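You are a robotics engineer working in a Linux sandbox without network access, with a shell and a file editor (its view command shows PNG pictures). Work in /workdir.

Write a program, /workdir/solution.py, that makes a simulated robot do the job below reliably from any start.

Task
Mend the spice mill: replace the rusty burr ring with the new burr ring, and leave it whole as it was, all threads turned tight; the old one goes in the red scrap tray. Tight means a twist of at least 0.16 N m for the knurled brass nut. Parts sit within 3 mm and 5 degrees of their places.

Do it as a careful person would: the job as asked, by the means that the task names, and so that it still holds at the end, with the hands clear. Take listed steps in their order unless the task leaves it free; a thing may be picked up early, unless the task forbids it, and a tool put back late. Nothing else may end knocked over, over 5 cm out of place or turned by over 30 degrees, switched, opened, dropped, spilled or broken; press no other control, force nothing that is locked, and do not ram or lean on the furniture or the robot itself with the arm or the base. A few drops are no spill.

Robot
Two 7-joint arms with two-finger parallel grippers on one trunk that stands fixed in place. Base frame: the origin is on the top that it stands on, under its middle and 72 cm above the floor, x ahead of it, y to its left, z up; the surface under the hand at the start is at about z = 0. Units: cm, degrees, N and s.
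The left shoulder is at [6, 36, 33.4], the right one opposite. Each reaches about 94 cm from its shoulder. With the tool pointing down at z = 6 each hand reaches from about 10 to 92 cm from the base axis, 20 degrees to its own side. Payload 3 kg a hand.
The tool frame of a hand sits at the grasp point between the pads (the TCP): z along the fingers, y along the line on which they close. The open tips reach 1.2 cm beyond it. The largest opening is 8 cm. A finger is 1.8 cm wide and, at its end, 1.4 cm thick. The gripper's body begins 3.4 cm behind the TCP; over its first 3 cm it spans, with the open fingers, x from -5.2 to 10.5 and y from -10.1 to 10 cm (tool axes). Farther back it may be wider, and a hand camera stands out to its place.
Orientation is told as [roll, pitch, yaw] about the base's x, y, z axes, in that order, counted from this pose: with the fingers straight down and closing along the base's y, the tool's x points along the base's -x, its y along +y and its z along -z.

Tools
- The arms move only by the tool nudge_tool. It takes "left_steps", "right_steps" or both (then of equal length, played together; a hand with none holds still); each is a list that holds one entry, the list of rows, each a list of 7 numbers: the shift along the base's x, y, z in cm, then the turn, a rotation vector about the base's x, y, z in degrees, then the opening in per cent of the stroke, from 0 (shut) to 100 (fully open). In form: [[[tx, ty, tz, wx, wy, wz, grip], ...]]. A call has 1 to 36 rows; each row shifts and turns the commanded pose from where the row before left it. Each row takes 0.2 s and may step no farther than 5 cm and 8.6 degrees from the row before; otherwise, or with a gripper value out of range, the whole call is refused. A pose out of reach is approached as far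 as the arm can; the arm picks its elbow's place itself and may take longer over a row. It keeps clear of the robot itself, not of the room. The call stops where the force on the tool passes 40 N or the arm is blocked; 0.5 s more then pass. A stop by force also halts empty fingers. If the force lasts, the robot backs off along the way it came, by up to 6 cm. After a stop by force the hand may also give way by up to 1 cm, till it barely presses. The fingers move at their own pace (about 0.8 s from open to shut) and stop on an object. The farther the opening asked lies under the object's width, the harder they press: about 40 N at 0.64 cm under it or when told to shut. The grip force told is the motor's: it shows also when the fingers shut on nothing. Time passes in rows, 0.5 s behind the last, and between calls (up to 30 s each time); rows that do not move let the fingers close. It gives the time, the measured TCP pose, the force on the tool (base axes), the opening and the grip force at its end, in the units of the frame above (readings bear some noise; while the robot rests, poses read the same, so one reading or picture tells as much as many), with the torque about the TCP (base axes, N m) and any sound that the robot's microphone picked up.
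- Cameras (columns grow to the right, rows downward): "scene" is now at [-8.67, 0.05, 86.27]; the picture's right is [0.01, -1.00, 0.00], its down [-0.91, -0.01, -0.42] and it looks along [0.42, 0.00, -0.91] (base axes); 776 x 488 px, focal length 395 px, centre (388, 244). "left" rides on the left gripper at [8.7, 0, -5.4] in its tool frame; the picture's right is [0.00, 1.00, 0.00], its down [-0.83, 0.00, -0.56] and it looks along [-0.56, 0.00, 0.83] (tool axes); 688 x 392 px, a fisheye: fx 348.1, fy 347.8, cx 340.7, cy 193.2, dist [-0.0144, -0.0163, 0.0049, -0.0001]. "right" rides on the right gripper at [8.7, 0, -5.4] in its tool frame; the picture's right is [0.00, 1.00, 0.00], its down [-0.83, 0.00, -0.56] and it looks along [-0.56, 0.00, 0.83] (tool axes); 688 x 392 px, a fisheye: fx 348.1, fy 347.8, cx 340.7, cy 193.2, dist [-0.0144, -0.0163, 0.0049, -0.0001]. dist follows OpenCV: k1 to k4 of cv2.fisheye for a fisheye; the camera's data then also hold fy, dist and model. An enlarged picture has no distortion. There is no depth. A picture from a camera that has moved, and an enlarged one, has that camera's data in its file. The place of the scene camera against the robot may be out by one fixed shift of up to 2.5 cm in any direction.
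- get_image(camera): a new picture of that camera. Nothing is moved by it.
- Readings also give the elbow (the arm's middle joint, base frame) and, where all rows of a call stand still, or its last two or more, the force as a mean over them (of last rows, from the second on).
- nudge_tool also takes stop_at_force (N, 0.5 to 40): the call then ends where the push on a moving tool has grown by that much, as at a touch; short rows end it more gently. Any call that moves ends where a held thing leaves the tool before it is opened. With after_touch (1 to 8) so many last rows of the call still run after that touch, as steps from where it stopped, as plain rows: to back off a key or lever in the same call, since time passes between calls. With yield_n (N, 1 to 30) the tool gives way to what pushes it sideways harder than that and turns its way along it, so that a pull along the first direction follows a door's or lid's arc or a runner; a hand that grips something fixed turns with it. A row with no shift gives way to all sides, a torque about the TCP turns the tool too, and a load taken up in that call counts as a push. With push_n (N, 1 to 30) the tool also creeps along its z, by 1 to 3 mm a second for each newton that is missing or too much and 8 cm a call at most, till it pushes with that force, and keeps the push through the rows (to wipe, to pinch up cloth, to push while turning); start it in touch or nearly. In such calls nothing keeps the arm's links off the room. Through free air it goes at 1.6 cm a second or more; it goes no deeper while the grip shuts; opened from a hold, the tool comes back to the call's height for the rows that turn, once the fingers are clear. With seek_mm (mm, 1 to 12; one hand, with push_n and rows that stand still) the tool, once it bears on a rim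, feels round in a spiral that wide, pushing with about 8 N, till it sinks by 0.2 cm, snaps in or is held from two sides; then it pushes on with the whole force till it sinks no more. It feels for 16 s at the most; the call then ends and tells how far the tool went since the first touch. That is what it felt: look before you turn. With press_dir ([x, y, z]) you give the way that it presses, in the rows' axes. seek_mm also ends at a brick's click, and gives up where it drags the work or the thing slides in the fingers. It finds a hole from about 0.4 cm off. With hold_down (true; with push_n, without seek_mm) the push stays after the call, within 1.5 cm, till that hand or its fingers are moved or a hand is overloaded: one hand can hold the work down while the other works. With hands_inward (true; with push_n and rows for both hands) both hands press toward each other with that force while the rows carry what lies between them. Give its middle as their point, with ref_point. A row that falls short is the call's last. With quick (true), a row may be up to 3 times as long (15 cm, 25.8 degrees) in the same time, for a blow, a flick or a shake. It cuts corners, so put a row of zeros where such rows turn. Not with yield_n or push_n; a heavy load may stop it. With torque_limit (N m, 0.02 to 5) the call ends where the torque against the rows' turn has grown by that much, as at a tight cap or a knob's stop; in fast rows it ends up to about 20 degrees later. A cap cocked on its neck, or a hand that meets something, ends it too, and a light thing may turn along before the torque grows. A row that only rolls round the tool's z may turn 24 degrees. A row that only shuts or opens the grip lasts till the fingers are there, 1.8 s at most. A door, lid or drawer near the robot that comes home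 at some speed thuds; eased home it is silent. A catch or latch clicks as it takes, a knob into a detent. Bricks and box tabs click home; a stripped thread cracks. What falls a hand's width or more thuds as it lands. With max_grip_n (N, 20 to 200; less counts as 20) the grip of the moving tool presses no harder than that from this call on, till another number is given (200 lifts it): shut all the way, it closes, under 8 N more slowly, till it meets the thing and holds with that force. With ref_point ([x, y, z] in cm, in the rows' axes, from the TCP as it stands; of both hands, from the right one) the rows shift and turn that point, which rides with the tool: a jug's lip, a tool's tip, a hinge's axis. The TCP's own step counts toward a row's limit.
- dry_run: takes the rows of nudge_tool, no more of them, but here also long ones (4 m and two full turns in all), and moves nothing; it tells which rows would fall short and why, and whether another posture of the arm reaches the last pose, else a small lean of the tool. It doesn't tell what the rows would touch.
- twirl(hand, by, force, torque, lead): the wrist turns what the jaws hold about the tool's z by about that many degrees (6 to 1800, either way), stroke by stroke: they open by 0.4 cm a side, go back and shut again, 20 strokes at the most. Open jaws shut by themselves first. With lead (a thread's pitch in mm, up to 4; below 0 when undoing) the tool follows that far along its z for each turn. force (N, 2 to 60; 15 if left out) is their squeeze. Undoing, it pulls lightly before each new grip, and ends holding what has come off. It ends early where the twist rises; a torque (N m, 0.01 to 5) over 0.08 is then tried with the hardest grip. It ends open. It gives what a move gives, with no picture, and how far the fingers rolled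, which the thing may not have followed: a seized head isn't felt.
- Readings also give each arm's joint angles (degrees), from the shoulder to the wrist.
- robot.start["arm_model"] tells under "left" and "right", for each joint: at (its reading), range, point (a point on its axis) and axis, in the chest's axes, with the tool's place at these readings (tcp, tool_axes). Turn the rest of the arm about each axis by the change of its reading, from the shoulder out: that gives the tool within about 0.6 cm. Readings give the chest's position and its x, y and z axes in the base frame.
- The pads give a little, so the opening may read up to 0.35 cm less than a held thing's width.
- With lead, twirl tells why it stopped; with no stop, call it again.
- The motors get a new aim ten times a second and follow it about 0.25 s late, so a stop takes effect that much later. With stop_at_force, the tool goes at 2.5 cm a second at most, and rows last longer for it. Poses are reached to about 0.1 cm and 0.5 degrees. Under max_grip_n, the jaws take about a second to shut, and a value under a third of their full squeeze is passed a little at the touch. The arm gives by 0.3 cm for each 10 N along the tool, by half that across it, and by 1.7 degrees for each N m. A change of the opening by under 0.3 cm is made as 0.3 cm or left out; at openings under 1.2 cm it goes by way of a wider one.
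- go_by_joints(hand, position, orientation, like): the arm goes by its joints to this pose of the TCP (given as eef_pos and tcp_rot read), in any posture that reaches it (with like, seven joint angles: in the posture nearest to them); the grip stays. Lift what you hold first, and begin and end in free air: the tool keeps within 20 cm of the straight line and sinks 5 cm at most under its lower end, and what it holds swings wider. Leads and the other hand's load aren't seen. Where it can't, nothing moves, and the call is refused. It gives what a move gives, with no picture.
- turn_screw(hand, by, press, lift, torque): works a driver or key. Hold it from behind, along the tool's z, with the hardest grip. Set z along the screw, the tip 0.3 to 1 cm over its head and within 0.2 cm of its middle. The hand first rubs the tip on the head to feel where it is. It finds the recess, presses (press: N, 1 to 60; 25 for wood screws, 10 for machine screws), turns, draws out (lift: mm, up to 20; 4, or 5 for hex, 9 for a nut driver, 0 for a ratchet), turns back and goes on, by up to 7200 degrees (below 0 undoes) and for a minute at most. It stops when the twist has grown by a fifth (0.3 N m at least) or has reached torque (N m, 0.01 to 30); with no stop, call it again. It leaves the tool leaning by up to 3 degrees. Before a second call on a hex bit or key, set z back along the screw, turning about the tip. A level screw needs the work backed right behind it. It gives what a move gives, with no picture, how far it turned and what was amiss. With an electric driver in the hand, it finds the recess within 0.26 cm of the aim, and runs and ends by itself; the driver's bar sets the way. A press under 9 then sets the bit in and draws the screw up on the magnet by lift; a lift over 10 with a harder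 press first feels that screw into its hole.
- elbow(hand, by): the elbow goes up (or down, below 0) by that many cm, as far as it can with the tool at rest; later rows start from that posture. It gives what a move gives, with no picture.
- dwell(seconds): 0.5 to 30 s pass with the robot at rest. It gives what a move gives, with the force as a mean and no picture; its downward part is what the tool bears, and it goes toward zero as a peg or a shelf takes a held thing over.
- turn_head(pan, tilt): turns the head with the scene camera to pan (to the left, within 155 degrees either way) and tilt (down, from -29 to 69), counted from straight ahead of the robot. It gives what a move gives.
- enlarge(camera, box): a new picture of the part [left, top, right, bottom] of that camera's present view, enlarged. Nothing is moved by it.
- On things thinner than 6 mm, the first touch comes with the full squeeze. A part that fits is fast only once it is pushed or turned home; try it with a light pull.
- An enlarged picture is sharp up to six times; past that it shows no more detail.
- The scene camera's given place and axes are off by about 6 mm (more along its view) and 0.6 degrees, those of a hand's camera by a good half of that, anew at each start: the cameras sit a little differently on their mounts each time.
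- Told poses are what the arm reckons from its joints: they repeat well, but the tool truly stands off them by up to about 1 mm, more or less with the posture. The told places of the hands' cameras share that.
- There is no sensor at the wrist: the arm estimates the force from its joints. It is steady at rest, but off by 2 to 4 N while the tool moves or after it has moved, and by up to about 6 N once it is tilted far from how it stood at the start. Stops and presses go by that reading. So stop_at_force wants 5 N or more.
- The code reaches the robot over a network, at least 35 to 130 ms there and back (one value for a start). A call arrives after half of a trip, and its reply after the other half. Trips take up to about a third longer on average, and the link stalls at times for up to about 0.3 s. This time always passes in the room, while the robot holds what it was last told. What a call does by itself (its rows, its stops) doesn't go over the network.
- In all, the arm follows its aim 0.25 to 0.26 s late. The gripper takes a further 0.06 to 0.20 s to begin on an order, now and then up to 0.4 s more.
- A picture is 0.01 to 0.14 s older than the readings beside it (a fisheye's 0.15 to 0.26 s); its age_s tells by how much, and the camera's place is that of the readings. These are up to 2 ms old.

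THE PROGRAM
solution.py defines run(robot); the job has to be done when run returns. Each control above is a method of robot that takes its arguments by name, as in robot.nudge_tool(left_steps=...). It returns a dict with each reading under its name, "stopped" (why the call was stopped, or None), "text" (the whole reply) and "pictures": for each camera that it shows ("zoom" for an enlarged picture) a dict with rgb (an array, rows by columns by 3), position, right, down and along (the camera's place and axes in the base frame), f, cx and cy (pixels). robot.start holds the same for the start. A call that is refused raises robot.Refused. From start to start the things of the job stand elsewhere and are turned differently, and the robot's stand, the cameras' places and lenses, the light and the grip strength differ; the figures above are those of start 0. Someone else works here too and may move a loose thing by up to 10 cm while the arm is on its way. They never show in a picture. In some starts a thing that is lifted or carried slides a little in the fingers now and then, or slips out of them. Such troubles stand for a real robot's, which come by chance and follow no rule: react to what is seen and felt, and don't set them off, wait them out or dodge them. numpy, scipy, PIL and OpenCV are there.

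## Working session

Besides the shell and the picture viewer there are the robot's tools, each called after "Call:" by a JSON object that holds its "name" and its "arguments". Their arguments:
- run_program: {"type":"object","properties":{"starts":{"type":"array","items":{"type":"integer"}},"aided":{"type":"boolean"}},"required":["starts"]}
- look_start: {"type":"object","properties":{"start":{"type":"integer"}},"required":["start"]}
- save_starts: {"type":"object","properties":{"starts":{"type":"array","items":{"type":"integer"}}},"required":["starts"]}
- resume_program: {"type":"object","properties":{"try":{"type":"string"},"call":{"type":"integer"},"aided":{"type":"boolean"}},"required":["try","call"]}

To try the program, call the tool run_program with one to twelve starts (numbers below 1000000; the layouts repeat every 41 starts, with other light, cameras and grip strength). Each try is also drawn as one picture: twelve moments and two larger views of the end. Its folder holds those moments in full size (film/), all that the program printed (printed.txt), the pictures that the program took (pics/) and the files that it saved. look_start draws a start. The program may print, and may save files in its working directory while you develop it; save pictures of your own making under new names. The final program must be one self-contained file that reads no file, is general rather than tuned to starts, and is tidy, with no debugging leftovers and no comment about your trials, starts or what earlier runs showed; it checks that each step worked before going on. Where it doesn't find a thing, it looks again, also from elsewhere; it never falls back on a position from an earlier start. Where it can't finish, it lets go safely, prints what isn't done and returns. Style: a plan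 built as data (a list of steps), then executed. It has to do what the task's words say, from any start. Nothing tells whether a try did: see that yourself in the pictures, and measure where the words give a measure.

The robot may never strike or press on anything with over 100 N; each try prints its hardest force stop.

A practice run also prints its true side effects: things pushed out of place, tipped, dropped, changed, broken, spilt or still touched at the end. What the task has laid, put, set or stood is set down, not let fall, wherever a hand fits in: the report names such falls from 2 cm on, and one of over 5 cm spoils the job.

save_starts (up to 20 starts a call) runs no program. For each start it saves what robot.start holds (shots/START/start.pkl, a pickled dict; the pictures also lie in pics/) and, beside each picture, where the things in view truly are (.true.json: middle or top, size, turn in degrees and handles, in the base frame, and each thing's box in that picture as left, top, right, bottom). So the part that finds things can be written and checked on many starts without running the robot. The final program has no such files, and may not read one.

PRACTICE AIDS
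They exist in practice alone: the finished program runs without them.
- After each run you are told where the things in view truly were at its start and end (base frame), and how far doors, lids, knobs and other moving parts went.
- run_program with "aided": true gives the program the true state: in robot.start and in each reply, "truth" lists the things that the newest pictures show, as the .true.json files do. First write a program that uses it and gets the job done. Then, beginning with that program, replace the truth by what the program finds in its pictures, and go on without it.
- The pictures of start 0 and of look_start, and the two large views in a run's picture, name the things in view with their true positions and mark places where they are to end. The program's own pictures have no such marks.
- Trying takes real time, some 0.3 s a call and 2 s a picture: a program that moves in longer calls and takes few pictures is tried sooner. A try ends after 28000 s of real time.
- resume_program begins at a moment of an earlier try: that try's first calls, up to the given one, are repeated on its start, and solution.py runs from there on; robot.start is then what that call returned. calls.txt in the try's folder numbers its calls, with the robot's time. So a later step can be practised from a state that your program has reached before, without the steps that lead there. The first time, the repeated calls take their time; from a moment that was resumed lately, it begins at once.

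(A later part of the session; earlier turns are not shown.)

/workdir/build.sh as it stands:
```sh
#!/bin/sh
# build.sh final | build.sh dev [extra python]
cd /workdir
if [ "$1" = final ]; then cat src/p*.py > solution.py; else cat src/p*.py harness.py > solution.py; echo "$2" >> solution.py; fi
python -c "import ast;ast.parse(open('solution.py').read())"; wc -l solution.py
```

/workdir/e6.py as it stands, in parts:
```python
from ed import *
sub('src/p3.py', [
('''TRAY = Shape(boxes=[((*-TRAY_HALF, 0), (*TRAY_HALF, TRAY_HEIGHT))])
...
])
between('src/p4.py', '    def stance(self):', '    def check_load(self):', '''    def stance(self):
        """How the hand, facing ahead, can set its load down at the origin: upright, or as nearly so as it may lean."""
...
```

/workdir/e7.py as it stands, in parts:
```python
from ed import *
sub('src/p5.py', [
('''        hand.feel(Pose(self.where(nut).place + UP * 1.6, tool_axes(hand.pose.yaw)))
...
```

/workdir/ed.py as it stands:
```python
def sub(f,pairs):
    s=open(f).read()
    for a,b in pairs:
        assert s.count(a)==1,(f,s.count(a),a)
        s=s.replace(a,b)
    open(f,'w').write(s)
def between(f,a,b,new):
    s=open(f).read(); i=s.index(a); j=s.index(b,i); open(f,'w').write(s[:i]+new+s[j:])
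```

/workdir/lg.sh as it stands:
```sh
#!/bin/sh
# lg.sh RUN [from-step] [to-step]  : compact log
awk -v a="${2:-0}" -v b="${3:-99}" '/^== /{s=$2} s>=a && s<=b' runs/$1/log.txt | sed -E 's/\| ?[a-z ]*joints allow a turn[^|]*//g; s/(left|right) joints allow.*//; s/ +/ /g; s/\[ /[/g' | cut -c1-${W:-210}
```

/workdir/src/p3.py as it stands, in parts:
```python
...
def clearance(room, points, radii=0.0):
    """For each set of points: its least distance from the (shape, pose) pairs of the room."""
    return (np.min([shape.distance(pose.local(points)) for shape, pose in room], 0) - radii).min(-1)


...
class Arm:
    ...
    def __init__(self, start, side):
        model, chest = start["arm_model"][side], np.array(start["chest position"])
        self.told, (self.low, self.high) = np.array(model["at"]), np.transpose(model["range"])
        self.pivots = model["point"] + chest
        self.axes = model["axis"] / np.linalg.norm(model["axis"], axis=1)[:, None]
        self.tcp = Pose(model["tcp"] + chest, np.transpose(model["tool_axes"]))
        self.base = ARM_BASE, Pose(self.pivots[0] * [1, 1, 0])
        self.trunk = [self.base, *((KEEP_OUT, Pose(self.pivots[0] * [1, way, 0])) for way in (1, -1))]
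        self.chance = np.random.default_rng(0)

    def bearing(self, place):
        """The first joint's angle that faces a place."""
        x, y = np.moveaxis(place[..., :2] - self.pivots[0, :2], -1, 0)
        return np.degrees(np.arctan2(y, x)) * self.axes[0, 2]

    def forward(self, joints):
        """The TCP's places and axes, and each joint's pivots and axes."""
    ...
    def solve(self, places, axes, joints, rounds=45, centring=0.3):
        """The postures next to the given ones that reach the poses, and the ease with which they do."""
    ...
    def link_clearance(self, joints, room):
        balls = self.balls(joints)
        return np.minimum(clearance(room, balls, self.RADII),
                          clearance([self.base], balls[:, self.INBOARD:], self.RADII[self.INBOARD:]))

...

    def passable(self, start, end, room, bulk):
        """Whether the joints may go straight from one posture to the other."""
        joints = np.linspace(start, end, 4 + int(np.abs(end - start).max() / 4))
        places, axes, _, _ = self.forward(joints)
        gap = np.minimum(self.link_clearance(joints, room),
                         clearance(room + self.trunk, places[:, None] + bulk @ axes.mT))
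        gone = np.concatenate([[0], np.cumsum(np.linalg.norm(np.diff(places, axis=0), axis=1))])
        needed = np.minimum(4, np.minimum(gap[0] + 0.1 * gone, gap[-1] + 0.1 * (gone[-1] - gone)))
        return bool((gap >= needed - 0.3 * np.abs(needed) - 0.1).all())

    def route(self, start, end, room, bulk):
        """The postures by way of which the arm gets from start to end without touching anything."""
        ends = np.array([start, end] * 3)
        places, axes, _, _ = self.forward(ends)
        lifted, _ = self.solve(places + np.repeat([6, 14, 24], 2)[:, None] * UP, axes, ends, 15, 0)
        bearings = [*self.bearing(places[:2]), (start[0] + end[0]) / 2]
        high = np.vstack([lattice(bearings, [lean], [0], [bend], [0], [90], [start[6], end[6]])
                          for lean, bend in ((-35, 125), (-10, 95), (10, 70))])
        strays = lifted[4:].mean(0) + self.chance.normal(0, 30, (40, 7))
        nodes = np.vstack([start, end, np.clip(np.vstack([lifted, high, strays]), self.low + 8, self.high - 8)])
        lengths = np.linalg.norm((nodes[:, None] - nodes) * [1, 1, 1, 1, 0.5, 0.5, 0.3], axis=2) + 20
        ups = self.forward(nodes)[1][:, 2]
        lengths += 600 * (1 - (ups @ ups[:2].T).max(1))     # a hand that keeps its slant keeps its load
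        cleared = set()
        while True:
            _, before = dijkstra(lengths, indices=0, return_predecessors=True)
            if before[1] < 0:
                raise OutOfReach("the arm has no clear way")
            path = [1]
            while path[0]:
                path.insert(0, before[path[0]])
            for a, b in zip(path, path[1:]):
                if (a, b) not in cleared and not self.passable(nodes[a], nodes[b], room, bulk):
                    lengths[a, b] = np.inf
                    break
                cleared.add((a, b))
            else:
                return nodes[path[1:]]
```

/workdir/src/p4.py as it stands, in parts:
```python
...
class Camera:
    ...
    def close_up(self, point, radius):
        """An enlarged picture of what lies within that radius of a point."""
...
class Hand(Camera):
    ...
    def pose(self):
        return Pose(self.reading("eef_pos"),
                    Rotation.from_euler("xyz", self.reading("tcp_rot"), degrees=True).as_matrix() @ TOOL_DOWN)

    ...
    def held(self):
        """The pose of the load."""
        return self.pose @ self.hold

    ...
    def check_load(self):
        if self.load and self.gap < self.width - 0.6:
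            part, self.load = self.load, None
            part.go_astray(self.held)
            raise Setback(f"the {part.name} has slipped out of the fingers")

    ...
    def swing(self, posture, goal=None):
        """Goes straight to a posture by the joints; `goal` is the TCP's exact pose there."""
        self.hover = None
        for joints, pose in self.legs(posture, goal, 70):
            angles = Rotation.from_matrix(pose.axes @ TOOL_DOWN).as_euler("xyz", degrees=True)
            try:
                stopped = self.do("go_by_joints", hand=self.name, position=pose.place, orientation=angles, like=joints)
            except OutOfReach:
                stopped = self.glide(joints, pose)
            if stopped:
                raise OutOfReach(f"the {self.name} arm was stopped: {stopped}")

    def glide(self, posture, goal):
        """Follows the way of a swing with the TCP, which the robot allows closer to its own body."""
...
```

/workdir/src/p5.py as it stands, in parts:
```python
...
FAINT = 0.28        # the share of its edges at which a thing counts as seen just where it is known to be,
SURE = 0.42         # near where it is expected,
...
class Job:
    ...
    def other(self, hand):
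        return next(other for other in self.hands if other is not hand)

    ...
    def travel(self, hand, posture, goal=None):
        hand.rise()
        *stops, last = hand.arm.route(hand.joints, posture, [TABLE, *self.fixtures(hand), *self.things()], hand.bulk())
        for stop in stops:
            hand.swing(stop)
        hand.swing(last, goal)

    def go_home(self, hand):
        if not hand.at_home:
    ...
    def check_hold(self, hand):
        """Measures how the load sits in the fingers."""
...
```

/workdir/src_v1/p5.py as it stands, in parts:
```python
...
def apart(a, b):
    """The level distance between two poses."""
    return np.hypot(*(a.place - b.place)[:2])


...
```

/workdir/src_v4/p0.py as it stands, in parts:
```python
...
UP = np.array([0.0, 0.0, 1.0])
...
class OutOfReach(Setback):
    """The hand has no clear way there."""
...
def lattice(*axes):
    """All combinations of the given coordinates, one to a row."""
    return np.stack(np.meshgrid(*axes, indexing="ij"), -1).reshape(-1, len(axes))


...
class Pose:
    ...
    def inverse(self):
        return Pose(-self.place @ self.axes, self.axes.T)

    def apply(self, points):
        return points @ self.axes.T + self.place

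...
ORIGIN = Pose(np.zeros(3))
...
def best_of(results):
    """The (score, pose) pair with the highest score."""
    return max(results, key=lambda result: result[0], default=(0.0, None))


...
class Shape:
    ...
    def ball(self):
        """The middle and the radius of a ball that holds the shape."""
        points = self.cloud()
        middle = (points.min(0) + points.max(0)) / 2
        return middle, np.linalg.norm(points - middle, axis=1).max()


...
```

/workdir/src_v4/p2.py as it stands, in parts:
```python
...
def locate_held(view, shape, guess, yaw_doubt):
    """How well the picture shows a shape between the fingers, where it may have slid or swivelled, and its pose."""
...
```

```bash
cd /workdir; W=230 ./lg.sh 037_start139 9 9 | head -30; sed -n 500,512p runs/037_start139/calls.txt | cut -c1-200;  sed -n 500,512p runs/036_start139/calls.txt | cut -c1-200
```

```text
== 9 put the crank back calls 503
 truth green spi [31.6, -20.7, 8.6] 18.0; new burr [31.6, -20.7, 10.1] 19.0; brass hop [31.5, -20.7, 11.7] 9.0; steel cra [45.0, -22.9, 1.2] 131.0^90; knurled b [16.0, -10.9, 1.0] 130.0; rusty bur [45.2, -47.7, 1.5] -152.0; scrap 
> bring left crank 
> pick right crank 
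 #504 t1211 nudge r [26.72, -23.78, 72.23] [0.1, 21.9, 30.8] F [0.4, 0.9, -2.7] gap 4.1 
 REFUSED go_by_joints was refused: it found no way there; nothing moved [32.6 -20.3 59. ] [65. 10. 0. 70. 0. 90. 0.]
 #505 t1213 nudge l [33.11, -23.17, 35.78] [-1.7, -2.7, -30.1] F [0.6, -0.4, -1.5] gap 7.6 
 #506 t1214 nudge l [33.45, -23.08, 45.69] [-2.0, -6.0, -44.4] F [-0.2, 0.1, -0.6] gap 7.6 left hand out of reach, approached as far as the arm can: row 5 (row 5: the arm would meet the other arm; short by 1.9 cm and 3.0 degrees)
!! put the crank back: the left arm was stopped: it falls short
> recover crank
> hunt crank (31.58 -20.82 18.21|20.6^0.1) 
 #508 get_image left
> identify crank 
 locate (31.58 -20.82 0.00|-0.0^0.0) r15 -> None q 0.00
 locate_tipped lean 82 r15 -> (33.40 -22.10 1.17|49.3^77.3) q 0.58
 locate_tipped lean 82 r15 -> (35.53 -15.73 1.30|-43.0^83.0) q 0.50
 evidence match -13
 evidence match 7
 evidence match 12
 evidence match -22
 evidence match -22
 evidence match -23
 evidence match -24
 evidence match 17
 -> (35.53 -15.73 1.30|-43.0^83.0) lean 83 way 43 q 0.50
 locate (31.58 -20.73 15.50|20.6^0.0) r0.8 -> (31.27 -21.40 15.95|174.0^0.0) q 0.49
> bring left crank 
> pick right crank 
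 #509 t1239 cpu22.6 nudge r [26.72, -23.78, 72.23] [0.1, 21.9, 30.8] F [0.3, 0.8, -2.7] gap 4.1 
 REFUSED go_by_joints was refused: it found no way there; nothing moved [32.2 -20.5 59. ] [65. 10. 0. 70. 0. 90. 22.]
500 1206.0 s nudge_tool
501 1208.0 s nudge_tool
502 1209.0 s dwell
503 1209.1 s enlarge
504 1210.8 s nudge_tool
505 1212.6 s nudge_tool
506 1214.2 s nudge_tool
507 1215.3 s dwell
508 1215.3 s get_image
509 1238.7 s nudge_tool
510 1239.6 s nudge_tool
511 1240.6 s dwell
512 1240.7 s get_image
500 1214.7 s nudge_tool
501 1216.7 s nudge_tool
502 1217.7 s dwell
503 1217.8 s enlarge
504 1219.3 s nudge_tool
505 1221.6 s go_by_joints
506 1223.4 s go_by_joints
507 1225.1 s go_by_joints
508 1227.6 s go_by_joints
509 1229.4 s go_by_joints
510 1231.4 s go_by_joints
511 1232.6 s nudge_tool
512 1233.6 s dwell
```

```bash
cd /workdir && cat > e8.py <<'EOF'
from ed import *
between('src/p3.py', '    def passable(self', '        cleared = set()', '''    def gaps(self, joints, room, bulk):
        """For each posture: how far the arm and the hand stay from the room."""
        places, axes, _, _ = self.forward(joints)
        return np.minimum(self.link_clearance(joints, room), clearance(room + self.trunk, places[:, None] + bulk @ axes.mT))

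    def passable(self, start, end, room, bulk):
        """Whether the joints may go straight from one posture to the other."""
        joints = np.linspace(start, end, 4 + int(np.abs(end - start).max() / 4))
        gap = self.gaps(joints, room, bulk)
        gone = np.concatenate([[0], np.cumsum(np.linalg.norm(np.diff(self.forward(joints)[0], axis=0), axis=1))])
        needed = np.minimum(4, np.minimum(gap[0] + 0.1 * gone, gap[-1] + 0.1 * (gone[-1] - gone)))
        return bool((gap >= needed - 0.3 * np.abs(needed) - 0.1).all())

    def route(self, start, end, room, bulk):
        """The postures by way of which the arm gets from start to end without touching anything."""
        ends = np.array([start, end] * 3)
        places, axes, _, _ = self.forward(ends)
        lifted, _ = self.solve(places + np.repeat([6, 14, 24], 2)[:, None] * UP, axes, ends, 15, 0)
        bearings = [*self.bearing(places[:2]), (start[0] + end[0]) / 2]
        high = np.vstack([lattice(bearings, [lean], [0], [bend], [0], [90], [start[6], end[6]])
                          for lean, bend in ((-35, 125), (-10, 95), (10, 70))])
        strays = lifted[4:].mean(0) + self.chance.normal(0, 30, (40, 7))
        stops = np.clip(np.vstack([lifted, high, strays]), self.low + 8, self.high - 8)
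        roomy = self.gaps(stops, room, bulk) > np.clip(0.9 * self.gaps(ends[:2], room, bulk).min(), 0.3, 3)
        nodes = np.vstack([start, end, stops[roomy]])
        lengths = np.linalg.norm((nodes[:, None] - nodes) * [1, 1, 1, 1, 0.5, 0.5, 0.3], axis=2) + 20
        ups = self.forward(nodes)[1][:, 2]
        lengths += 600 * (1 - (ups @ ups[:2].T).max(1))     # a hand that keeps its slant keeps its load
        lengths *= self.chance.uniform(1, 1 + 3 * self.snags, lengths.shape)
''')
sub('src/p3.py', [('''        self.chance = np.random.default_rng(0)
''','''        self.chance = np.random.default_rng(0)
        self.snags = 0      # how often in a row its way was blocked; the next one is then left more to chance
''')])
sub('src/p4.py', [('''            if stopped:
                raise OutOfReach(f"the {self.name} arm was stopped: {stopped}")
''','''            if stopped:
                self.arm.snags += 1
                raise OutOfReach(f"the {self.name} arm was stopped: {stopped}")
''')])
sub('src/p5.py', [('''        hand.swing(last, goal)
''','''        hand.swing(last, goal)
        hand.arm.snags = 0
''')])
EOF
python e8.py; ./mock2.sh 0 1; ./build.sh dev "RESUME='/workdir/r139_9.pkl'"
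```

```text
0 OK r:nut (34,1) r:cra (41,15) r:hop (58,-26) r:rus45 (38,-31) r:new45 r:hop r:cra r:nut swings 43 20s
1 OK r:nut (34,-2) r:cra (46,-14) r:hop (34,25) r:rus44 (14,-12) [new  3] r:new45 (61,-14) r:new44 r:hop r:cra r:nut swings 46 23s
1932 solution.py
```

Call:
{"name": "resume_program", "arguments": {"try": "036_start139", "call": 503, "aided": true}}

```text
start 139: the program crashed; ended at 1267 s after 21 calls; force stops 0; side effects: sm crank is still touched; picture: runs/038_start139/film.png
truly, at the start (base frame, cm): green spice mill middle [31.5, -20.8, 8.6], turned 2.0 degrees; new burr ring middle [30.7, -37.4, 1.1], turned 49.0 degrees; brass hopper middle [31.5, -20.8, 11.7], turned 2.0 degrees; steel crank middle [35.2, -20.6, 16.7], turned 2.0 degrees; knurled brass nut middle [31.5, -20.8, 17.1], turned 2.0 degrees; rusty burr ring middle [31.5, -20.8, 10.1], turned 2.0 degrees; scrap top [45.0, -47.3, 0.4], turned -57.0 degrees; leaflet middle [48.7, -6.9, 13.3], turned -41.0 degrees; red scrap tray middle [45.0, -47.3, 1.3], turned -57.0 degrees
truly, at the end (base frame, cm): green spice mill middle [31.6, -20.7, 8.6], turned 18.0 degrees; new burr ring middle [31.6, -20.7, 10.1], turned 19.0 degrees; brass hopper middle [31.5, -20.7, 11.7], turned 9.0 degrees; steel crank middle [45.0, -22.9, 11.7], turned 131.0 degrees; knurled brass nut middle [16.0, -10.9, 1.0], turned 130.0 degrees; rusty burr ring middle [45.2, -47.7, 1.5], turned -152.0 degrees; scrap top [45.0, -47.3, 0.4], turned -57.0 degrees; leaflet middle [48.8, -6.9, 13.3], turned -41.0 degrees; red scrap tray middle [45.0, -47.3, 1.3], turned -57.0 degrees
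Traceback (most recent call last):
  File "solution.py", line 1920, in run
    try: ok = attempt(job, *step)
              ~~~~~~~^^^^^^^^^^^^
  File "solution.py", line 1793, in attempt
    action(job, *arguments)
    ~~~~~~^^^^^^^^^^^^^^^^^
  File "solution.py", line 1721, in put_on
    self.bring(hand, part, part.grips, self.seat_costs(hand, part))
    ~~~~~~~~~~^^^^^^^^^^^^^^^^^^^^^^^^^^^^^^^^^^^^^^^^^^^^^^^^^^^^^
  File "solution.py", line 1881, in g
    try: r = f(self, *a, **k)
             ~^^^^^^^^^^^^^^^
  File "solution.py", line 1592, in bring
    self.fetch(part)
    ~~~~~~~~~~^^^^^^
  File "solution.py", line 1463, in fetch
    self.pick(self.handiest(part, choices, onward)[1], part, choices, onward)
    ~~~~~~~~~^^^^^^^^^^^^^^^^^^^^^^^^^^^^^^^^^^^^^^^^^^^^^^^^^^^^^^^^^^^^^^^^
  File "solution.py", line 1881, in g
    try: r = f(self, *a, **k)
             ~^^^^^^^^^^^^^^^
  File "solution.py", line 1458, in pick
    self.check_hold(hand)
    ~~~~~~~~~~~~~~~^^^^^^
  File "solution.py", line 1883, in g
    if name == 'check_hold' and a[0].load and not a[0].grip in a[0].load.grips: _truth(a[0].load.name)
                                                  ^^^^^^^^^^^^^^^^^^^^^^^^^^^^
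  File "<string>", line 12, in __eq__
ValueError: The truth value of an array with more than one element is ambiguous. Use a.any() or a.all()
```

```bash
cd /workdir && sed -i 's/not a\[0\].grip in a\[0\].load.grips/not any(a[0].grip is x for x in a[0].load.grips)/' harness.py && ./build.sh dev "RESUME='/workdir/r139_9.pkl'"
```

```text
1932 solution.py
```

Call:
{"name": "resume_program", "arguments": {"try": "036_start139", "call": 503, "aided": true}}

```text
start 139: the program ran to its end; ended at 1677 s after 139 calls; force stops 0; side effects: none; picture: runs/039_start139/film.png
truly, at the start (base frame, cm): green spice mill middle [31.5, -20.8, 8.6], turned 2.0 degrees; new burr ring middle [30.7, -37.4, 1.1], turned 49.0 degrees; brass hopper middle [31.5, -20.8, 11.7], turned 2.0 degrees; steel crank middle [35.2, -20.6, 16.7], turned 2.0 degrees; knurled brass nut middle [31.5, -20.8, 17.1], turned 2.0 degrees; rusty burr ring middle [31.5, -20.8, 10.1], turned 2.0 degrees; scrap top [45.0, -47.3, 0.4], turned -57.0 degrees; leaflet middle [48.7, -6.9, 13.3], turned -41.0 degrees; red scrap tray middle [45.0, -47.3, 1.3], turned -57.0 degrees
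truly, at the end (base frame, cm): green spice mill middle [31.6, -20.7, 8.6], turned 18.0 degrees; new burr ring middle [31.6, -20.7, 10.1], turned 19.0 degrees; brass hopper middle [31.5, -20.7, 11.7], turned 9.0 degrees; steel crank middle [35.1, -19.6, 16.7], turned 18.0 degrees; knurled brass nut middle [31.6, -20.7, 17.1], turned -36.0 degrees; rusty burr ring middle [45.2, -47.7, 1.5], turned -152.0 degrees; scrap top [45.0, -47.3, 0.4], turned -57.0 degrees
put the crank back: the crank has slid in the fingers
done 1677.3
```

```bash
cd /workdir; W=170 ./lg.sh 039_start139 9 9 | grep -v 'enlarge\|get_image\|dwell\|evidence\|fit (\|locate_tipped\|  locate (\|nudge' | head -90
```

```text
== 9 put the crank back calls 503
 truth green spi [31.6, -20.7, 8.6] 18.0; new burr [31.6, -20.7, 10.1] 19.0; brass hop [31.5, -20.7, 11.7] 9.0; steel cra [45.0, -22.9, 1.2] 131.0^90; knurled b [16.0, -1
> bring left crank 
> pick right crank 
 #505 t1213 go_by l [33.11, -6.27, 35.87] [9.4, 23.0, -38.6] F [1.3, -1.1, 0.0] gap 7.6 q [56 7 2 103 -2 95 18] d4 
 #506 t1215 go_by l [29.12, 9.77, 50.75] [-18.0, 46.9, -75.3] F [1.0, 0.1, -1.1] gap 7.6 q [50 -4 0 98 -2 135 -18] d6 
 #507 t1216 go_by l [15.89, 14.14, 72.23] [0.0, 21.8, -65.7] F [0.1, 0.3, -1.0] gap 7.6 q [63 -20 2 75 0 147 -1] d2 
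 #508 t1218 go_by r [53.43, -53.98, 57.71] [0.2, -5.0, -20.3] F [-0.3, 1.8, -0.3] gap 4.1 q [-21 -10 0 95 0 90 -1] d0 
 #509 t1220 go_by r [57.5, -47.26, 22.85] [-20.5, 7.5, 1.1] F [0.5, -0.7, 0.3] gap 4.1 q [-43 9 37 126 -32 57 12] d3 
 #510 t1222 go_by r [42.27, -19.73, 11.9] [-0.1, -9.6, 43.2] F [-0.6, 0.6, -0.5] gap 4.1 q [-72 27 81 156 -64 23 24] d2 
> identify crank 
 locate (44.58 -22.93 0.00|-0.0^0.0) r7.34017321816437 -> (43.11 -19.42 0.09|56.0^0.0) q 0.22
 -> (45.91 -26.82 1.35|59.3^89.2) lean 89 way 40 q 0.69
 match 0.32
> check_hold right
 locate_held (45.85 -26.90 11.69|61.8^89.1) -> (45.45 -27.17 11.84|61.3^89.1) q 0.21
 locate_held (45.85 -26.90 11.69|61.8^89.1) -> (46.06 -26.85 11.51|58.6^89.1) q 0.69
 truth steel cra [44.9, -22.9, 11.5] 131.0^90;
!! put the crank back: the crank has slid in the fingers
> bring left crank 
> park right left 
 #525 t1276 cpu5.0 go_by r [64.72, -40.94, 45.18] [-6.2, 0.4, 93.5] F [1.2, -0.6, -3.3] gap 2.19 q [-81 4 78 101 -3 72 -96] d2 
 #526 t1278 go_by r [67.02, -44.61, 32.94] [-4.7, -16.0, 121.9] F [0.4, -0.3, -1.0] gap 2.19 q [-47 21 40 96 2 74 -130] d1 
 #527 t1280 go_by r [65.04, -44.57, 12.62] [-0.2, -28.1, 150.0] F [1.9, -2.3, -0.1] gap 2.19 q [-14 38 4 91 7 77 -164] d1 
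> check_hold right
 locate_held (70.48 -38.90 11.23|-119.4^68.2) -> (70.04 -38.73 9.91|-113.7^38.3) q 0.28
 locate_held (70.48 -38.90 11.23|-119.4^68.2) -> (70.49 -38.93 11.20|-118.6^68.2) q 0.63
 truth steel cra [67.3, -41.5, 12.0] -120.0^69;
 hold: tcp in part (7.72 0.57 1.98|-90.7^83.7) tilt -83.3
> set_down right (70.45 -38.83 1.21|-118.0^68.3)
> identify crank 
 locate (67.00 -41.00 0.00|-0.0^0.0) r7.34017321816437 -> (63.40 -43.65 -0.21|-115.4^0.0) q 0.24
 -> (70.12 -38.65 1.30|167.6^89.6) lean 90 way 150 q 0.67
> pick right crank 
 #541 t1329 go_by r [65.75, -45.08, 7.86] [-0.5, 6.1, 57.7] F [-0.5, 0.8, -0.3] gap 4.08 q [6 33 -14 113 3 37 -66] d1 
 #542 t1332 go_by r [63.98, -43.88, 11.67] [-0.1, -28.1, -30.0] F [0.4, 1.2, -3.5] gap 4.08 q [26 27 -32 136 0 -4 31] d2 
> identify crank 
 locate (66.61 -40.87 0.00|-0.0^0.0) r7.34017321816437 -> (64.77 -44.03 0.05|-144.0^0.0) q 0.19
 -> (70.37 -38.70 1.36|158.2^89.8) lean 90 way 150 q 0.65
 match 0.55
> check_hold right
 locate_held (70.28 -38.66 11.37|155.2^89.8) -> (70.72 -39.27 10.34|-123.4^77.7) q 0.62
 truth steel cra [66.7, -40.9, 11.3] -120.0^90;
 hold: tcp in part (7.51 0.62 3.01|90.2^49.6) tilt 49.3
> park right left 
 #555 t1391 cpu13.8 go_by r [64.1, -43.87, 35.72] [0.3, -28.2, -31.2] F [0.0, 4.7, -3.3] gap 2.2 q [57 -10 -62 128 -36 35 50] d4 
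 #556 t1393 go_by r [53.72, -10.96, 36.51] [-30.1, 7.8, 43.0] F [0.2, 1.0, -2.6] gap 2.2 q [70 -1 -33 116 -33 72 5] d7 
 #557 t1396 go_by r [24.99, 6.46, 36.96] [7.0, 49.1, 125.3] F [1.0, -0.3, -2.6] gap 2.2 q [71 8 8 105 -29 108 -41] d3 
 #558 t1397 go_by r [25.01, 6.46, 13.01] [6.8, 49.3, 125.3] F [0.2, 1.9, -1.1] gap 2.2 q [69 27 9 115 -32 83 -26] d0 
> check_hold right
 locate_held (18.82 2.16 10.01|30.0^0.1) -> (18.82 2.16 10.00|30.0^0.1) q 0.72
 truth steel cra [21.8, 4.3, 12.5] 29.0^13;
 hold: tcp in part (7.52 0.62 3.01|90.1^49.6) tilt 49.3
> set_down right (18.80 2.16 0.00|29.9^0.0)
 locate (18.80 2.16 0.00|29.9^0.0) r3 -> (18.15 3.00 -0.16|28.1^0.0) q 0.54
> pick left crank 
 #570 t1416 go_by r [24.97, 6.46, 26.97] [7.4, 49.1, 125.3] F [-1.4, 2.8, -1.9] gap 4.1 q [67 14 12 112 -30 97 -34] d1 
 #571 t1418 go_by r [26.68, -23.74, 72.22] [-0.1, 21.9, 30.5] F [2.1, -0.6, -2.2] gap 4.1 q [31 -20 0 75 0 147 0] d1 
 #572 t1420 go_by l [37.87, -6.06, 61.66] [-6.0, 16.6, -6.2] F [-0.1, 1.5, 0.3] gap 4.41 q [49 8 -4 66 17 115 46] d7 
 #573 t1422 go_by l [33.2, -11.3, 33.62] [0.1, 8.9, 6.0] F [-0.2, -1.1, -0.3] gap 4.41 q [54 2 3 115 8 68 60] d5 
 #574 t1424 go_by l [18.19, 3.01, 11.37] [0.0, 0.2, 4.2] F [0.8, -0.8, 0.1] gap 4.41 q [67 -4 3 165 1 20 73] d2 
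 locate (18.15 3.00 0.00|28.1^0.0) r3 -> (18.28 2.81 -0.14|29.1^0.0) q 0.66
 match 0.80
> check_hold left
 locate_held (18.28 2.81 10.01|29.2^0.2) -> (18.28 2.81 9.93|28.4^0.2) q 0.79
 hold: tcp in part (0.00 -0.01 1.48|-23.2^0.0) tilt 0.0
 #587 t1442 go_by l [18.3, 2.8, 17.34] [0.3, 0.0, 5.2] F [1.3, -0.6, -2.4] gap 2.38 q [68 -16 2 164 1 33 74] d0 
 #588 t1444 go_by l [31.58, -20.75, 26.32] [0.1, 0.0, -6.1] F [-0.4, 0.4, -1.7] gap 2.36 q [59 17 7 107 -2 57 61] d0 
> check_hold left
 locate_held (31.58 -20.74 24.81|17.1^0.0) -> (31.49 -20.73 24.80|16.3^4.6) q 0.82
 hold: tcp in part (-0.03 -0.00 1.50|-22.5^4.6) tilt -4.6
 locate (31.58 -20.73 0.00|17.1^0.0) r3 -> (31.59 -20.76 -0.08|17.1^0.0) q 0.68
> insert left (31.58 -20.73 14.80|17.1^0.0)
> check_hold left
 locate_held (31.61 -20.72 17.47|16.9^0.2) -> (31.61 -20.72 17.48|16.9^0.2) q 0.82
 hold: tcp in part (-0.02 -0.01 1.49|-22.5^4.6) tilt -4.6
> check_seat left crank
 locate (31.58 -20.73 14.80|17.1^0.0) r0.5 -> (31.61 -20.75 14.78|17.1^0.0) q 0.72
```

```bash
cd /workdir && cat > e9.py <<'EOF'
from ed import *
between('src/p5.py', '    def check_hold(self, hand):', '        if quality > FAINT:\n            hand.hold', '''    def check_hold(self, hand):
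        """Measures how the load sits in the fingers, from close by if it is held near its axis."""
        part, quality, seen = hand.load, 0.0, None
        middle, radius = part.shape.ball()
        frames = [(hand.pose.place, hand.width / 2 + 1.3)] * bool(apart(hand.hold.inverse(), ORIGIN) < 4)
        for frame in [*frames, (hand.held.apply(middle), radius + 2)]:
            if quality < SURE:
                view = hand.close_up(*frame)
                hand.check_load()
                quality, seen = best_of([(quality, seen), locate_held(view, part.shape, hand.held, 8 * bool(part.period))])
''')
EOF
python e9.py; sed -n '/def check_hold/,/def gauge/p' src/p5.py; ./build.sh dev "$(cat drops.py)
SALT, NDROP = 1, 3"
```

```text
    def check_hold(self, hand):
        """Measures how the load sits in the fingers, from close by if it is held near its axis."""
        part, quality, seen = hand.load, 0.0, None
        middle, radius = part.shape.ball()
        frames = [(hand.pose.place, hand.width / 2 + 1.3)] * bool(apart(hand.hold.inverse(), ORIGIN) < 4)
        for frame in [*frames, (hand.held.apply(middle), radius + 2)]:
            if quality < SURE:
                view = hand.close_up(*frame)
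                hand.check_load()
                quality, seen = best_of([(quality, seen), locate_held(view, part.shape, hand.held, 8 * bool(part.period))])
        if quality > FAINT:
            hand.hold = hand.pose.inverse() @ seen
        if hand.grip:
            slide = hand.hold @ hand.grip
            if quality < SURE or np.linalg.norm(slide.place) > 0.6 or slide.lean > part.sag:
                hand.grip = None
                raise Setback(f"the {part.name} has slid in the fingers")

    def gauge(self, hand):
1967 solution.py
```

Call:
{"name": "run_program", "arguments": {"starts": [141,142,143,144,145,146,147,149], "aided": true}}

```text
start 141: the program ran to its end; ended at 1068 s after 440 calls; force stops 0; side effects: none; picture: runs/040_start141/film.png
truly, at the start (base frame, cm): green spice mill middle [35.6, -10.3, 8.6], turned -72.0 degrees; new burr ring middle [15.3, -10.7, 1.1], turned 131.0 degrees; brass hopper middle [35.6, -10.3, 11.7], turned -72.0 degrees; steel crank middle [36.7, -13.9, 16.7], turned -72.0 degrees; knurled brass nut middle [35.6, -10.3, 17.1], turned -72.0 degrees; rusty burr ring middle [35.6, -10.3, 10.1], turned -72.0 degrees; scrap top [48.2, -39.7, 0.4], turned -8.0 degrees; leaflet middle [51.3, 3.8, 13.3], turned -43.0 degrees; red scrap tray middle [48.2, -39.7, 1.3], turned -8.0 degrees
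truly, at the end (base frame, cm): green spice mill middle [35.6, -10.3, 8.6], turned -72.0 degrees; new burr ring middle [35.6, -10.3, 10.1], turned -73.0 degrees; brass hopper middle [35.6, -10.3, 11.7], turned -63.0 degrees; steel crank middle [36.7, -13.8, 16.7], turned -72.0 degrees; knurled brass nut middle [35.6, -10.3, 17.1], turned -91.0 degrees; rusty burr ring middle [48.5, -39.6, 1.5], turned -147.0 degrees; scrap top [48.2, -39.7, 0.4], turned -8.0 degrees
FORCED DROP lift crank from [ 35.6 -10.2  22.1]
take off the crank: the crank has slipped out of the fingers
put the new ring in the mill: the new ring is not between the fingers
FORCED DROP put hopper from [ 35.7 -10.3  17.7]
put the hopper back: the hopper has slipped out of the fingers
FORCED DROP put nut from [ 35.6 -10.4  22.9]
screw the nut on tight: the nut has slipped out of the fingers
done 1068.4

start 142: the program ran to its end; ended at 830 s after 216 calls; force stops 0; side effects: none; picture: runs/040_start142/film.png
truly, at the start (base frame, cm): green spice mill middle [36.7, -33.2, 8.6], turned -62.0 degrees; new burr ring middle [23.8, -40.1, 1.1], turned -178.0 degrees; brass hopper middle [36.7, -33.2, 11.7], turned -62.0 degrees; steel crank middle [38.4, -36.5, 16.7], turned -62.0 degrees; knurled brass nut middle [36.7, -33.2, 17.1], turned -62.0 degrees; rusty burr ring middle [36.7, -33.2, 10.1], turned -62.0 degrees; scrap top [24.3, -61.2, 0.4], turned -68.0 degrees; leaflet middle [59.5, -17.4, 13.3], turned -83.0 degrees
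truly, at the end (base frame, cm): green spice mill middle [36.7, -33.2, 8.6], turned -62.0 degrees; new burr ring middle [23.8, -40.1, 1.1], turned -178.0 degrees; brass hopper middle [36.7, -33.1, 11.7], turned -62.0 degrees; steel crank middle [43.5, -53.6, 1.9], turned 30.0 degrees; knurled brass nut middle [34.1, -14.0, 1.0], turned -51.0 degrees; rusty burr ring middle [36.7, -33.2, 10.1], turned -62.0 degrees; scrap top [24.3, -61.2, 0.4], turned -68.0 degrees
FORCED DROP lift crank from [ 36.6 -33.2  23.2]
take off the crank: the crank has slipped out of the fingers
take off the crank: the crank is not where it was
take off the crank: the crank is not where it was
take off the crank: the crank lies otherwise than it seemed
take off the crank: the left hand cannot get at the crank
take off the crank: the left hand cannot get at the crank
take off the crank: the left hand cannot get at the crank
take off the crank: the left hand cannot get at the crank
take off the crank: the left hand cannot get at the crank
take off the crank: the left hand cannot get at the crank
take off the crank: the left hand cannot get at the crank
take off the crank: the left hand cannot get at the crank
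NOT DONE at take off the crank
Not done: take off the crank; take off the hopper; put the rusty ring in the scrap tray; put the new ring in the mill; put the hopper back; put the crank back; screw the nut on tight; take the hands away

start 143: the program ran to its end; ended at 984 s after 308 calls; force stops 0; side effects: none; picture: runs/040_start143/film.png
truly, at the start (base frame, cm): green spice mill middle [18.2, 16.6, 8.6], turned -103.0 degrees; new burr ring middle [24.7, -9.0, 1.1], turned -40.0 degrees; brass hopper middle [18.2, 16.6, 11.7], turned -103.0 degrees; steel crank middle [17.3, 13.0, 16.7], turned -103.0 degrees; knurled brass nut middle [18.2, 16.6, 17.1], turned -103.0 degrees; scrap top [33.7, -24.1, 0.4], turned -71.0 degrees; leaflet middle [56.0, 1.2, 13.3], turned -84.0 degrees; red scrap tray middle [33.7, -24.1, 1.3], turned -71.0 degrees
truly, at the end (base frame, cm): green spice mill middle [18.2, 16.6, 8.6], turned -103.0 degrees; new burr ring middle [18.1, 16.5, 10.1], turned -103.0 degrees; brass hopper middle [36.9, -2.0, 2.7], turned 30.0 degrees; steel crank middle [31.7, 24.9, 1.9], turned -98.0 degrees; knurled brass nut middle [34.0, 9.9, 1.0], turned -173.0 degrees; rusty burr ring middle [33.5, -24.5, 1.5], turned -41.0 degrees; scrap top [33.7, -24.1, 0.4], turned -71.0 degrees
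FORCED DROP lift hopper from [18.2 16.7 16.8]
take off the hopper: the hopper has slipped out of the fingers
FORCED DROP lift rusty ring from [18.1 16.7 14.8]
put the rusty ring in the scrap tray: the rusty ring has slipped out of the fingers
FORCED DROP put new ring from [18.2 16.6 16.3]
put the new ring in the mill: the new ring has slipped out of the fingers
put the new ring in the mill: the right hand cannot get at the new ring
put the new ring in the mill: the right hand cannot get at the new ring
put the new ring in the mill: the right hand cannot get at the new ring
put the new ring in the mill: the right hand cannot get at the new ring
put the new ring in the mill: the right hand cannot get at the new ring
put the new ring in the mill: the right hand cannot get at the new ring
put the new ring in the mill: the right hand cannot get at the new ring
put the new ring in the mill: the right hand cannot get at the new ring
put the new ring in the mill: the right hand cannot get at the new ring
put the new ring in the mill: the right hand cannot get at the new ring
put the new ring in the mill: the right hand cannot get at the new ring
NOT DONE at put the new ring in the mill
Not done: put the new ring in the mill; put the hopper back; put the crank back; screw the nut on tight; take the hands away

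start 144: the program ran to its end; ended at 1647 s after 754 calls; force stops 0; side effects: none; picture: runs/040_start144/film.png
truly, at the start (base frame, cm): green spice mill middle [35.3, -11.1, 8.6], turned -22.0 degrees; new burr ring middle [20.3, -25.5, 1.1], turned 85.0 degrees; brass hopper middle [35.3, -11.1, 11.7], turned -22.0 degrees; steel crank middle [38.7, -12.4, 16.7], turned -22.0 degrees; knurled brass nut middle [35.3, -11.1, 17.1], turned -22.0 degrees; rusty burr ring middle [35.3, -11.1, 10.1], turned -22.0 degrees; scrap top [50.8, -34.5, 0.4], turned 57.0 degrees; leaflet middle [56.7, 2.9, 13.3], turned -42.0 degrees; red scrap tray middle [50.8, -34.5, 1.3], turned 57.0 degrees
truly, at the end (base frame, cm): green spice mill middle [35.3, -11.1, 8.6], turned -22.0 degrees; new burr ring middle [35.3, -11.1, 10.1], turned -21.0 degrees; brass hopper middle [35.2, -11.1, 11.7], turned -26.0 degrees; steel crank middle [61.3, -15.4, 1.2], turned 151.0 degrees; knurled brass nut middle [18.9, -7.8, 1.0], turned -38.0 degrees; rusty burr ring middle [51.4, -34.5, 1.5], turned -112.0 degrees; scrap top [50.8, -34.5, 0.4], turned 57.0 degrees
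FORCED DROP lift nut from [ 35.3 -11.1  26.1]
unscrew the nut: the nut has slipped out of the fingers
FORCED DROP lift rusty ring from [ 35.3 -11.   14.2]
put the rusty ring in the scrap tray: the rusty ring has slipped out of the fingers
FORCED DROP put crank from [ 35.3 -11.   24.1]
put the crank back: the crank has slipped out of the fingers
put the crank back: the left hand cannot get at the crank
put the crank back: the left hand cannot get at the crank
put the crank back: the left hand cannot get at the crank
put the crank back: the left hand cannot get at the crank
put the crank back: the left hand cannot get at the crank
put the crank back: the left hand cannot get at the crank
put the crank back: the left hand cannot get at the crank
put the crank back: the left hand cannot get at the crank
put the crank back: the left hand cannot get at the crank
put the crank back: the left hand cannot get at the crank
put the crank back: the left hand cannot get at the crank
NOT DONE at put the crank back
Not done: put the crank back; screw the nut on tight; take the hands away

start 145: the program ran to its end; ended at 1335 s after 489 calls; force stops 0; side effects: none; picture: runs/040_start145/film.png
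truly, at the start (base frame, cm): green spice mill middle [26.7, -13.1, 8.6], turned -126.0 degrees; new burr ring middle [34.9, -36.5, 1.1], turned -104.0 degrees; brass hopper middle [26.7, -13.1, 11.7], turned -126.0 degrees; steel crank middle [24.4, -16.1, 16.7], turned -126.0 degrees; knurled brass nut middle [26.7, -13.1, 17.1], turned -126.0 degrees; rusty burr ring middle [26.7, -13.1, 10.1], turned -126.0 degrees; scrap top [28.6, -65.4, 0.4], turned -76.0 degrees; leaflet middle [52.8, -17.9, 13.3], turned -98.0 degrees; red scrap tray middle [28.6, -65.4, 1.3], turned -76.0 degrees
truly, at the end (base frame, cm): green spice mill middle [26.7, -13.1, 8.6], turned -126.0 degrees; new burr ring middle [26.6, -13.1, 10.1], turned 54.0 degrees; brass hopper middle [26.7, -13.1, 11.7], turned -117.0 degrees; steel crank middle [18.0, -24.8, 1.2], turned 126.0 degrees; knurled brass nut middle [30.9, 3.9, 1.0], turned -61.0 degrees; rusty burr ring middle [27.9, -65.0, 1.5], turned -43.0 degrees; scrap top [28.6, -65.4, 0.4], turned -76.0 degrees
take off the hopper: the hopper has slid in the fingers
FORCED DROP lift rusty ring from [ 26.7 -13.   13.2]
put the rusty ring in the scrap tray: the rusty ring has slipped out of the fingers
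put the new ring in the mill: the new ring has slipped out of the fingers
put the new ring in the mill: the new ring has slipped out of the fingers
FORCED DROP put new ring from [ 26.7 -13.1  15.6]
put the new ring in the mill: the new ring has slipped out of the fingers
put the new ring in the mill: the new ring has slipped out of the fingers
put the new ring in the mill: the jaws have not closed on the new ring
FORCED DROP put crank from [ 26.7 -13.   20.7]
put the crank back: the crank has slipped out of the fingers
put the crank back: the left hand cannot get at the crank
put the crank back: the left hand cannot get at the crank
put the crank back: the left hand cannot get at the crank
put the crank back: the left hand cannot get at the crank
put the crank back: the left hand cannot get at the crank
put the crank back: the left hand cannot get at the crank
put the crank back: the left hand cannot get at the crank
put the crank back: the left hand cannot get at the crank
put the crank back: the left hand cannot get at the crank
put the crank back: the left hand cannot get at the crank
put the crank back: the left hand cannot get at the crank
NOT DONE at put the crank back
Not done: put the crank back; screw the nut on tight; take the hands away

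start 146: the program ran to its end; ended at 900 s after 232 calls; force stops 0; side effects: none; picture: runs/040_start146/film.png
truly, at the start (base frame, cm): green spice mill middle [31.2, -13.8, 8.6], turned -49.0 degrees; new burr ring middle [29.7, -33.9, 1.1], turned 61.0 degrees; brass hopper middle [31.2, -13.8, 11.7], turned -49.0 degrees; steel crank middle [33.6, -16.6, 16.7], turned -49.0 degrees; knurled brass nut middle [31.2, -13.8, 17.1], turned -49.0 degrees; rusty burr ring middle [31.2, -13.8, 10.1], turned -49.0 degrees; scrap top [42.8, -30.9, 0.4], turned -133.0 degrees; leaflet middle [50.9, 2.4, 13.3], turned -30.0 degrees; red scrap tray middle [42.8, -30.9, 1.3], turned -133.0 degrees
truly, at the end (base frame, cm): green spice mill middle [31.2, -13.8, 8.6], turned -49.0 degrees; new burr ring middle [29.7, -33.9, 1.1], turned 61.0 degrees; brass hopper middle [31.1, -13.7, 11.7], turned -49.0 degrees; steel crank middle [40.6, -26.9, 1.3], turned 105.0 degrees; knurled brass nut middle [13.0, -14.0, 1.0], turned 90.0 degrees; rusty burr ring middle [31.2, -13.8, 10.1], turned -49.0 degrees; scrap top [42.6, -30.9, 0.4], turned -137.0 degrees
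FORCED DROP lift crank from [ 31.3 -13.7  17.9]
take off the crank: the crank has slipped out of the fingers
take off the crank: the left hand cannot get at the crank
take off the crank: the left hand cannot get at the crank
take off the crank: the left hand cannot get at the crank
take off the crank: the left hand cannot get at the crank
take off the crank: the left hand cannot get at the crank
take off the crank: the left hand cannot get at the crank
take off the crank: the crank is not where it was
take off the crank: the left hand cannot get at the crank
take off the crank: the left hand cannot get at the crank
take off the crank: the left hand cannot get at the crank
take off the crank: the left hand cannot get at the crank
NOT DONE at take off the crank
Not done: take off the crank; take off the hopper; put the rusty ring in the scrap tray; put the new ring in the mill; put the hopper back; put the crank back; screw the nut on tight; take the hands away

start 147: the program ran to its end; ended at 506 s after 122 calls; force stops 0; side effects: none; picture: runs/040_start147/film.png
truly, at the start (base frame, cm): green spice mill middle [16.9, -5.2, 8.6], turned -32.0 degrees; new burr ring middle [31.8, -18.5, 1.1], turned 102.0 degrees; brass hopper middle [16.9, -5.2, 11.7], turned -32.0 degrees; steel crank middle [20.0, -7.1, 16.7], turned -32.0 degrees; knurled brass nut middle [16.9, -5.2, 17.1], turned -32.0 degrees; scrap top [48.5, -32.1, 0.4], turned -29.0 degrees; leaflet middle [56.2, -2.3, 13.3], turned -56.0 degrees; red scrap tray middle [48.5, -32.1, 1.3], turned -29.0 degrees
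truly, at the end (base frame, cm): green spice mill middle [16.9, -5.2, 8.6], turned -32.0 degrees; new burr ring middle [31.8, -18.5, 1.1], turned 102.0 degrees; brass hopper middle [16.9, -5.2, 11.7], turned -32.0 degrees; steel crank middle [20.1, -7.2, 16.4], turned -32.0 degrees; knurled brass nut middle [10.5, -24.9, 1.3], turned 57.0 degrees; rusty burr ring middle [16.9, -5.2, 10.1], turned -32.0 degrees; scrap top [48.5, -32.1, 0.4], turned -29.0 degrees
FORCED DROP lift nut from [16.8 -5.1 24.7]
unscrew the nut: the nut has slipped out of the fingers
unscrew the nut: the nut is not between the fingers
unscrew the nut: the nut is not between the fingers
unscrew the nut: the left hand cannot get at the nut
unscrew the nut: the left hand cannot get at the nut
unscrew the nut: the left hand cannot get at the nut
unscrew the nut: the left hand cannot get at the nut
unscrew the nut: the left hand cannot get at the nut
unscrew the nut: the left hand cannot get at the nut
unscrew the nut: the left hand cannot get at the nut
unscrew the nut: the left hand cannot get at the nut
unscrew the nut: the left hand cannot get at the nut
NOT DONE at unscrew the nut
Not done: unscrew the nut; take off the crank; take off the hopper; put the rusty ring in the scrap tray; put the new ring in the mill; put the hopper back; put the crank back; screw the nut on tight; take the hands away

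start 149: the program ran to its end; ended at 1135 s after 402 calls; force stops 0; side effects: none; picture: runs/040_start149/film.png
truly, at the start (base frame, cm): green spice mill middle [35.6, -18.0, 8.6], turned -40.0 degrees; new burr ring middle [22.4, -11.3, 1.1], turned 42.0 degrees; brass hopper middle [35.6, -18.0, 11.7], turned -40.0 degrees; steel crank middle [38.4, -20.4, 16.7], turned -40.0 degrees; knurled brass nut middle [35.6, -18.0, 17.1], turned -40.0 degrees; rusty burr ring middle [35.6, -18.0, 10.1], turned -40.0 degrees; scrap top [48.1, -35.3, 0.4], turned 86.0 degrees; leaflet middle [48.7, -1.6, 13.3], turned -52.0 degrees; red scrap tray middle [48.1, -35.3, 1.3], turned 86.0 degrees
truly, at the end (base frame, cm): green spice mill middle [35.6, -18.0, 8.6], turned -40.0 degrees; new burr ring middle [35.6, -18.0, 10.1], turned 139.0 degrees; brass hopper middle [35.5, -17.9, 11.7], turned -39.0 degrees; steel crank middle [49.6, -30.1, 1.3], turned 154.0 degrees; knurled brass nut middle [19.0, -23.0, 1.0], turned -120.0 degrees; rusty burr ring middle [47.8, -35.6, 1.5], turned -83.0 degrees; scrap top [48.1, -35.4, 0.4], turned 86.0 degrees
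FORCED DROP lift hopper from [ 35.6 -18.   15.9]
take off the hopper: the hopper has slipped out of the fingers
put the rusty ring in the scrap tray: the left hand cannot get at the tray
FORCED DROP put crank from [ 35.6 -18.   18.9]
put the crank back: the crank has slipped out of the fingers
put the crank back: the left hand cannot get at the crank
put the crank back: the left hand cannot get at the crank
put the crank back: the left hand cannot get at the crank
put the crank back: the left hand cannot get at the crank
put the crank back: the left hand cannot get at the crank
put the crank back: the left hand cannot get at the crank
put the crank back: the left hand cannot get at the crank
put the crank back: the left hand cannot get at the crank
put the crank back: the left hand cannot get at the crank
put the crank back: the left hand cannot get at the crank
put the crank back: the left hand cannot get at the crank
NOT DONE at put the crank back
Not done: put the crank back; screw the nut on tight; take the hands away
```

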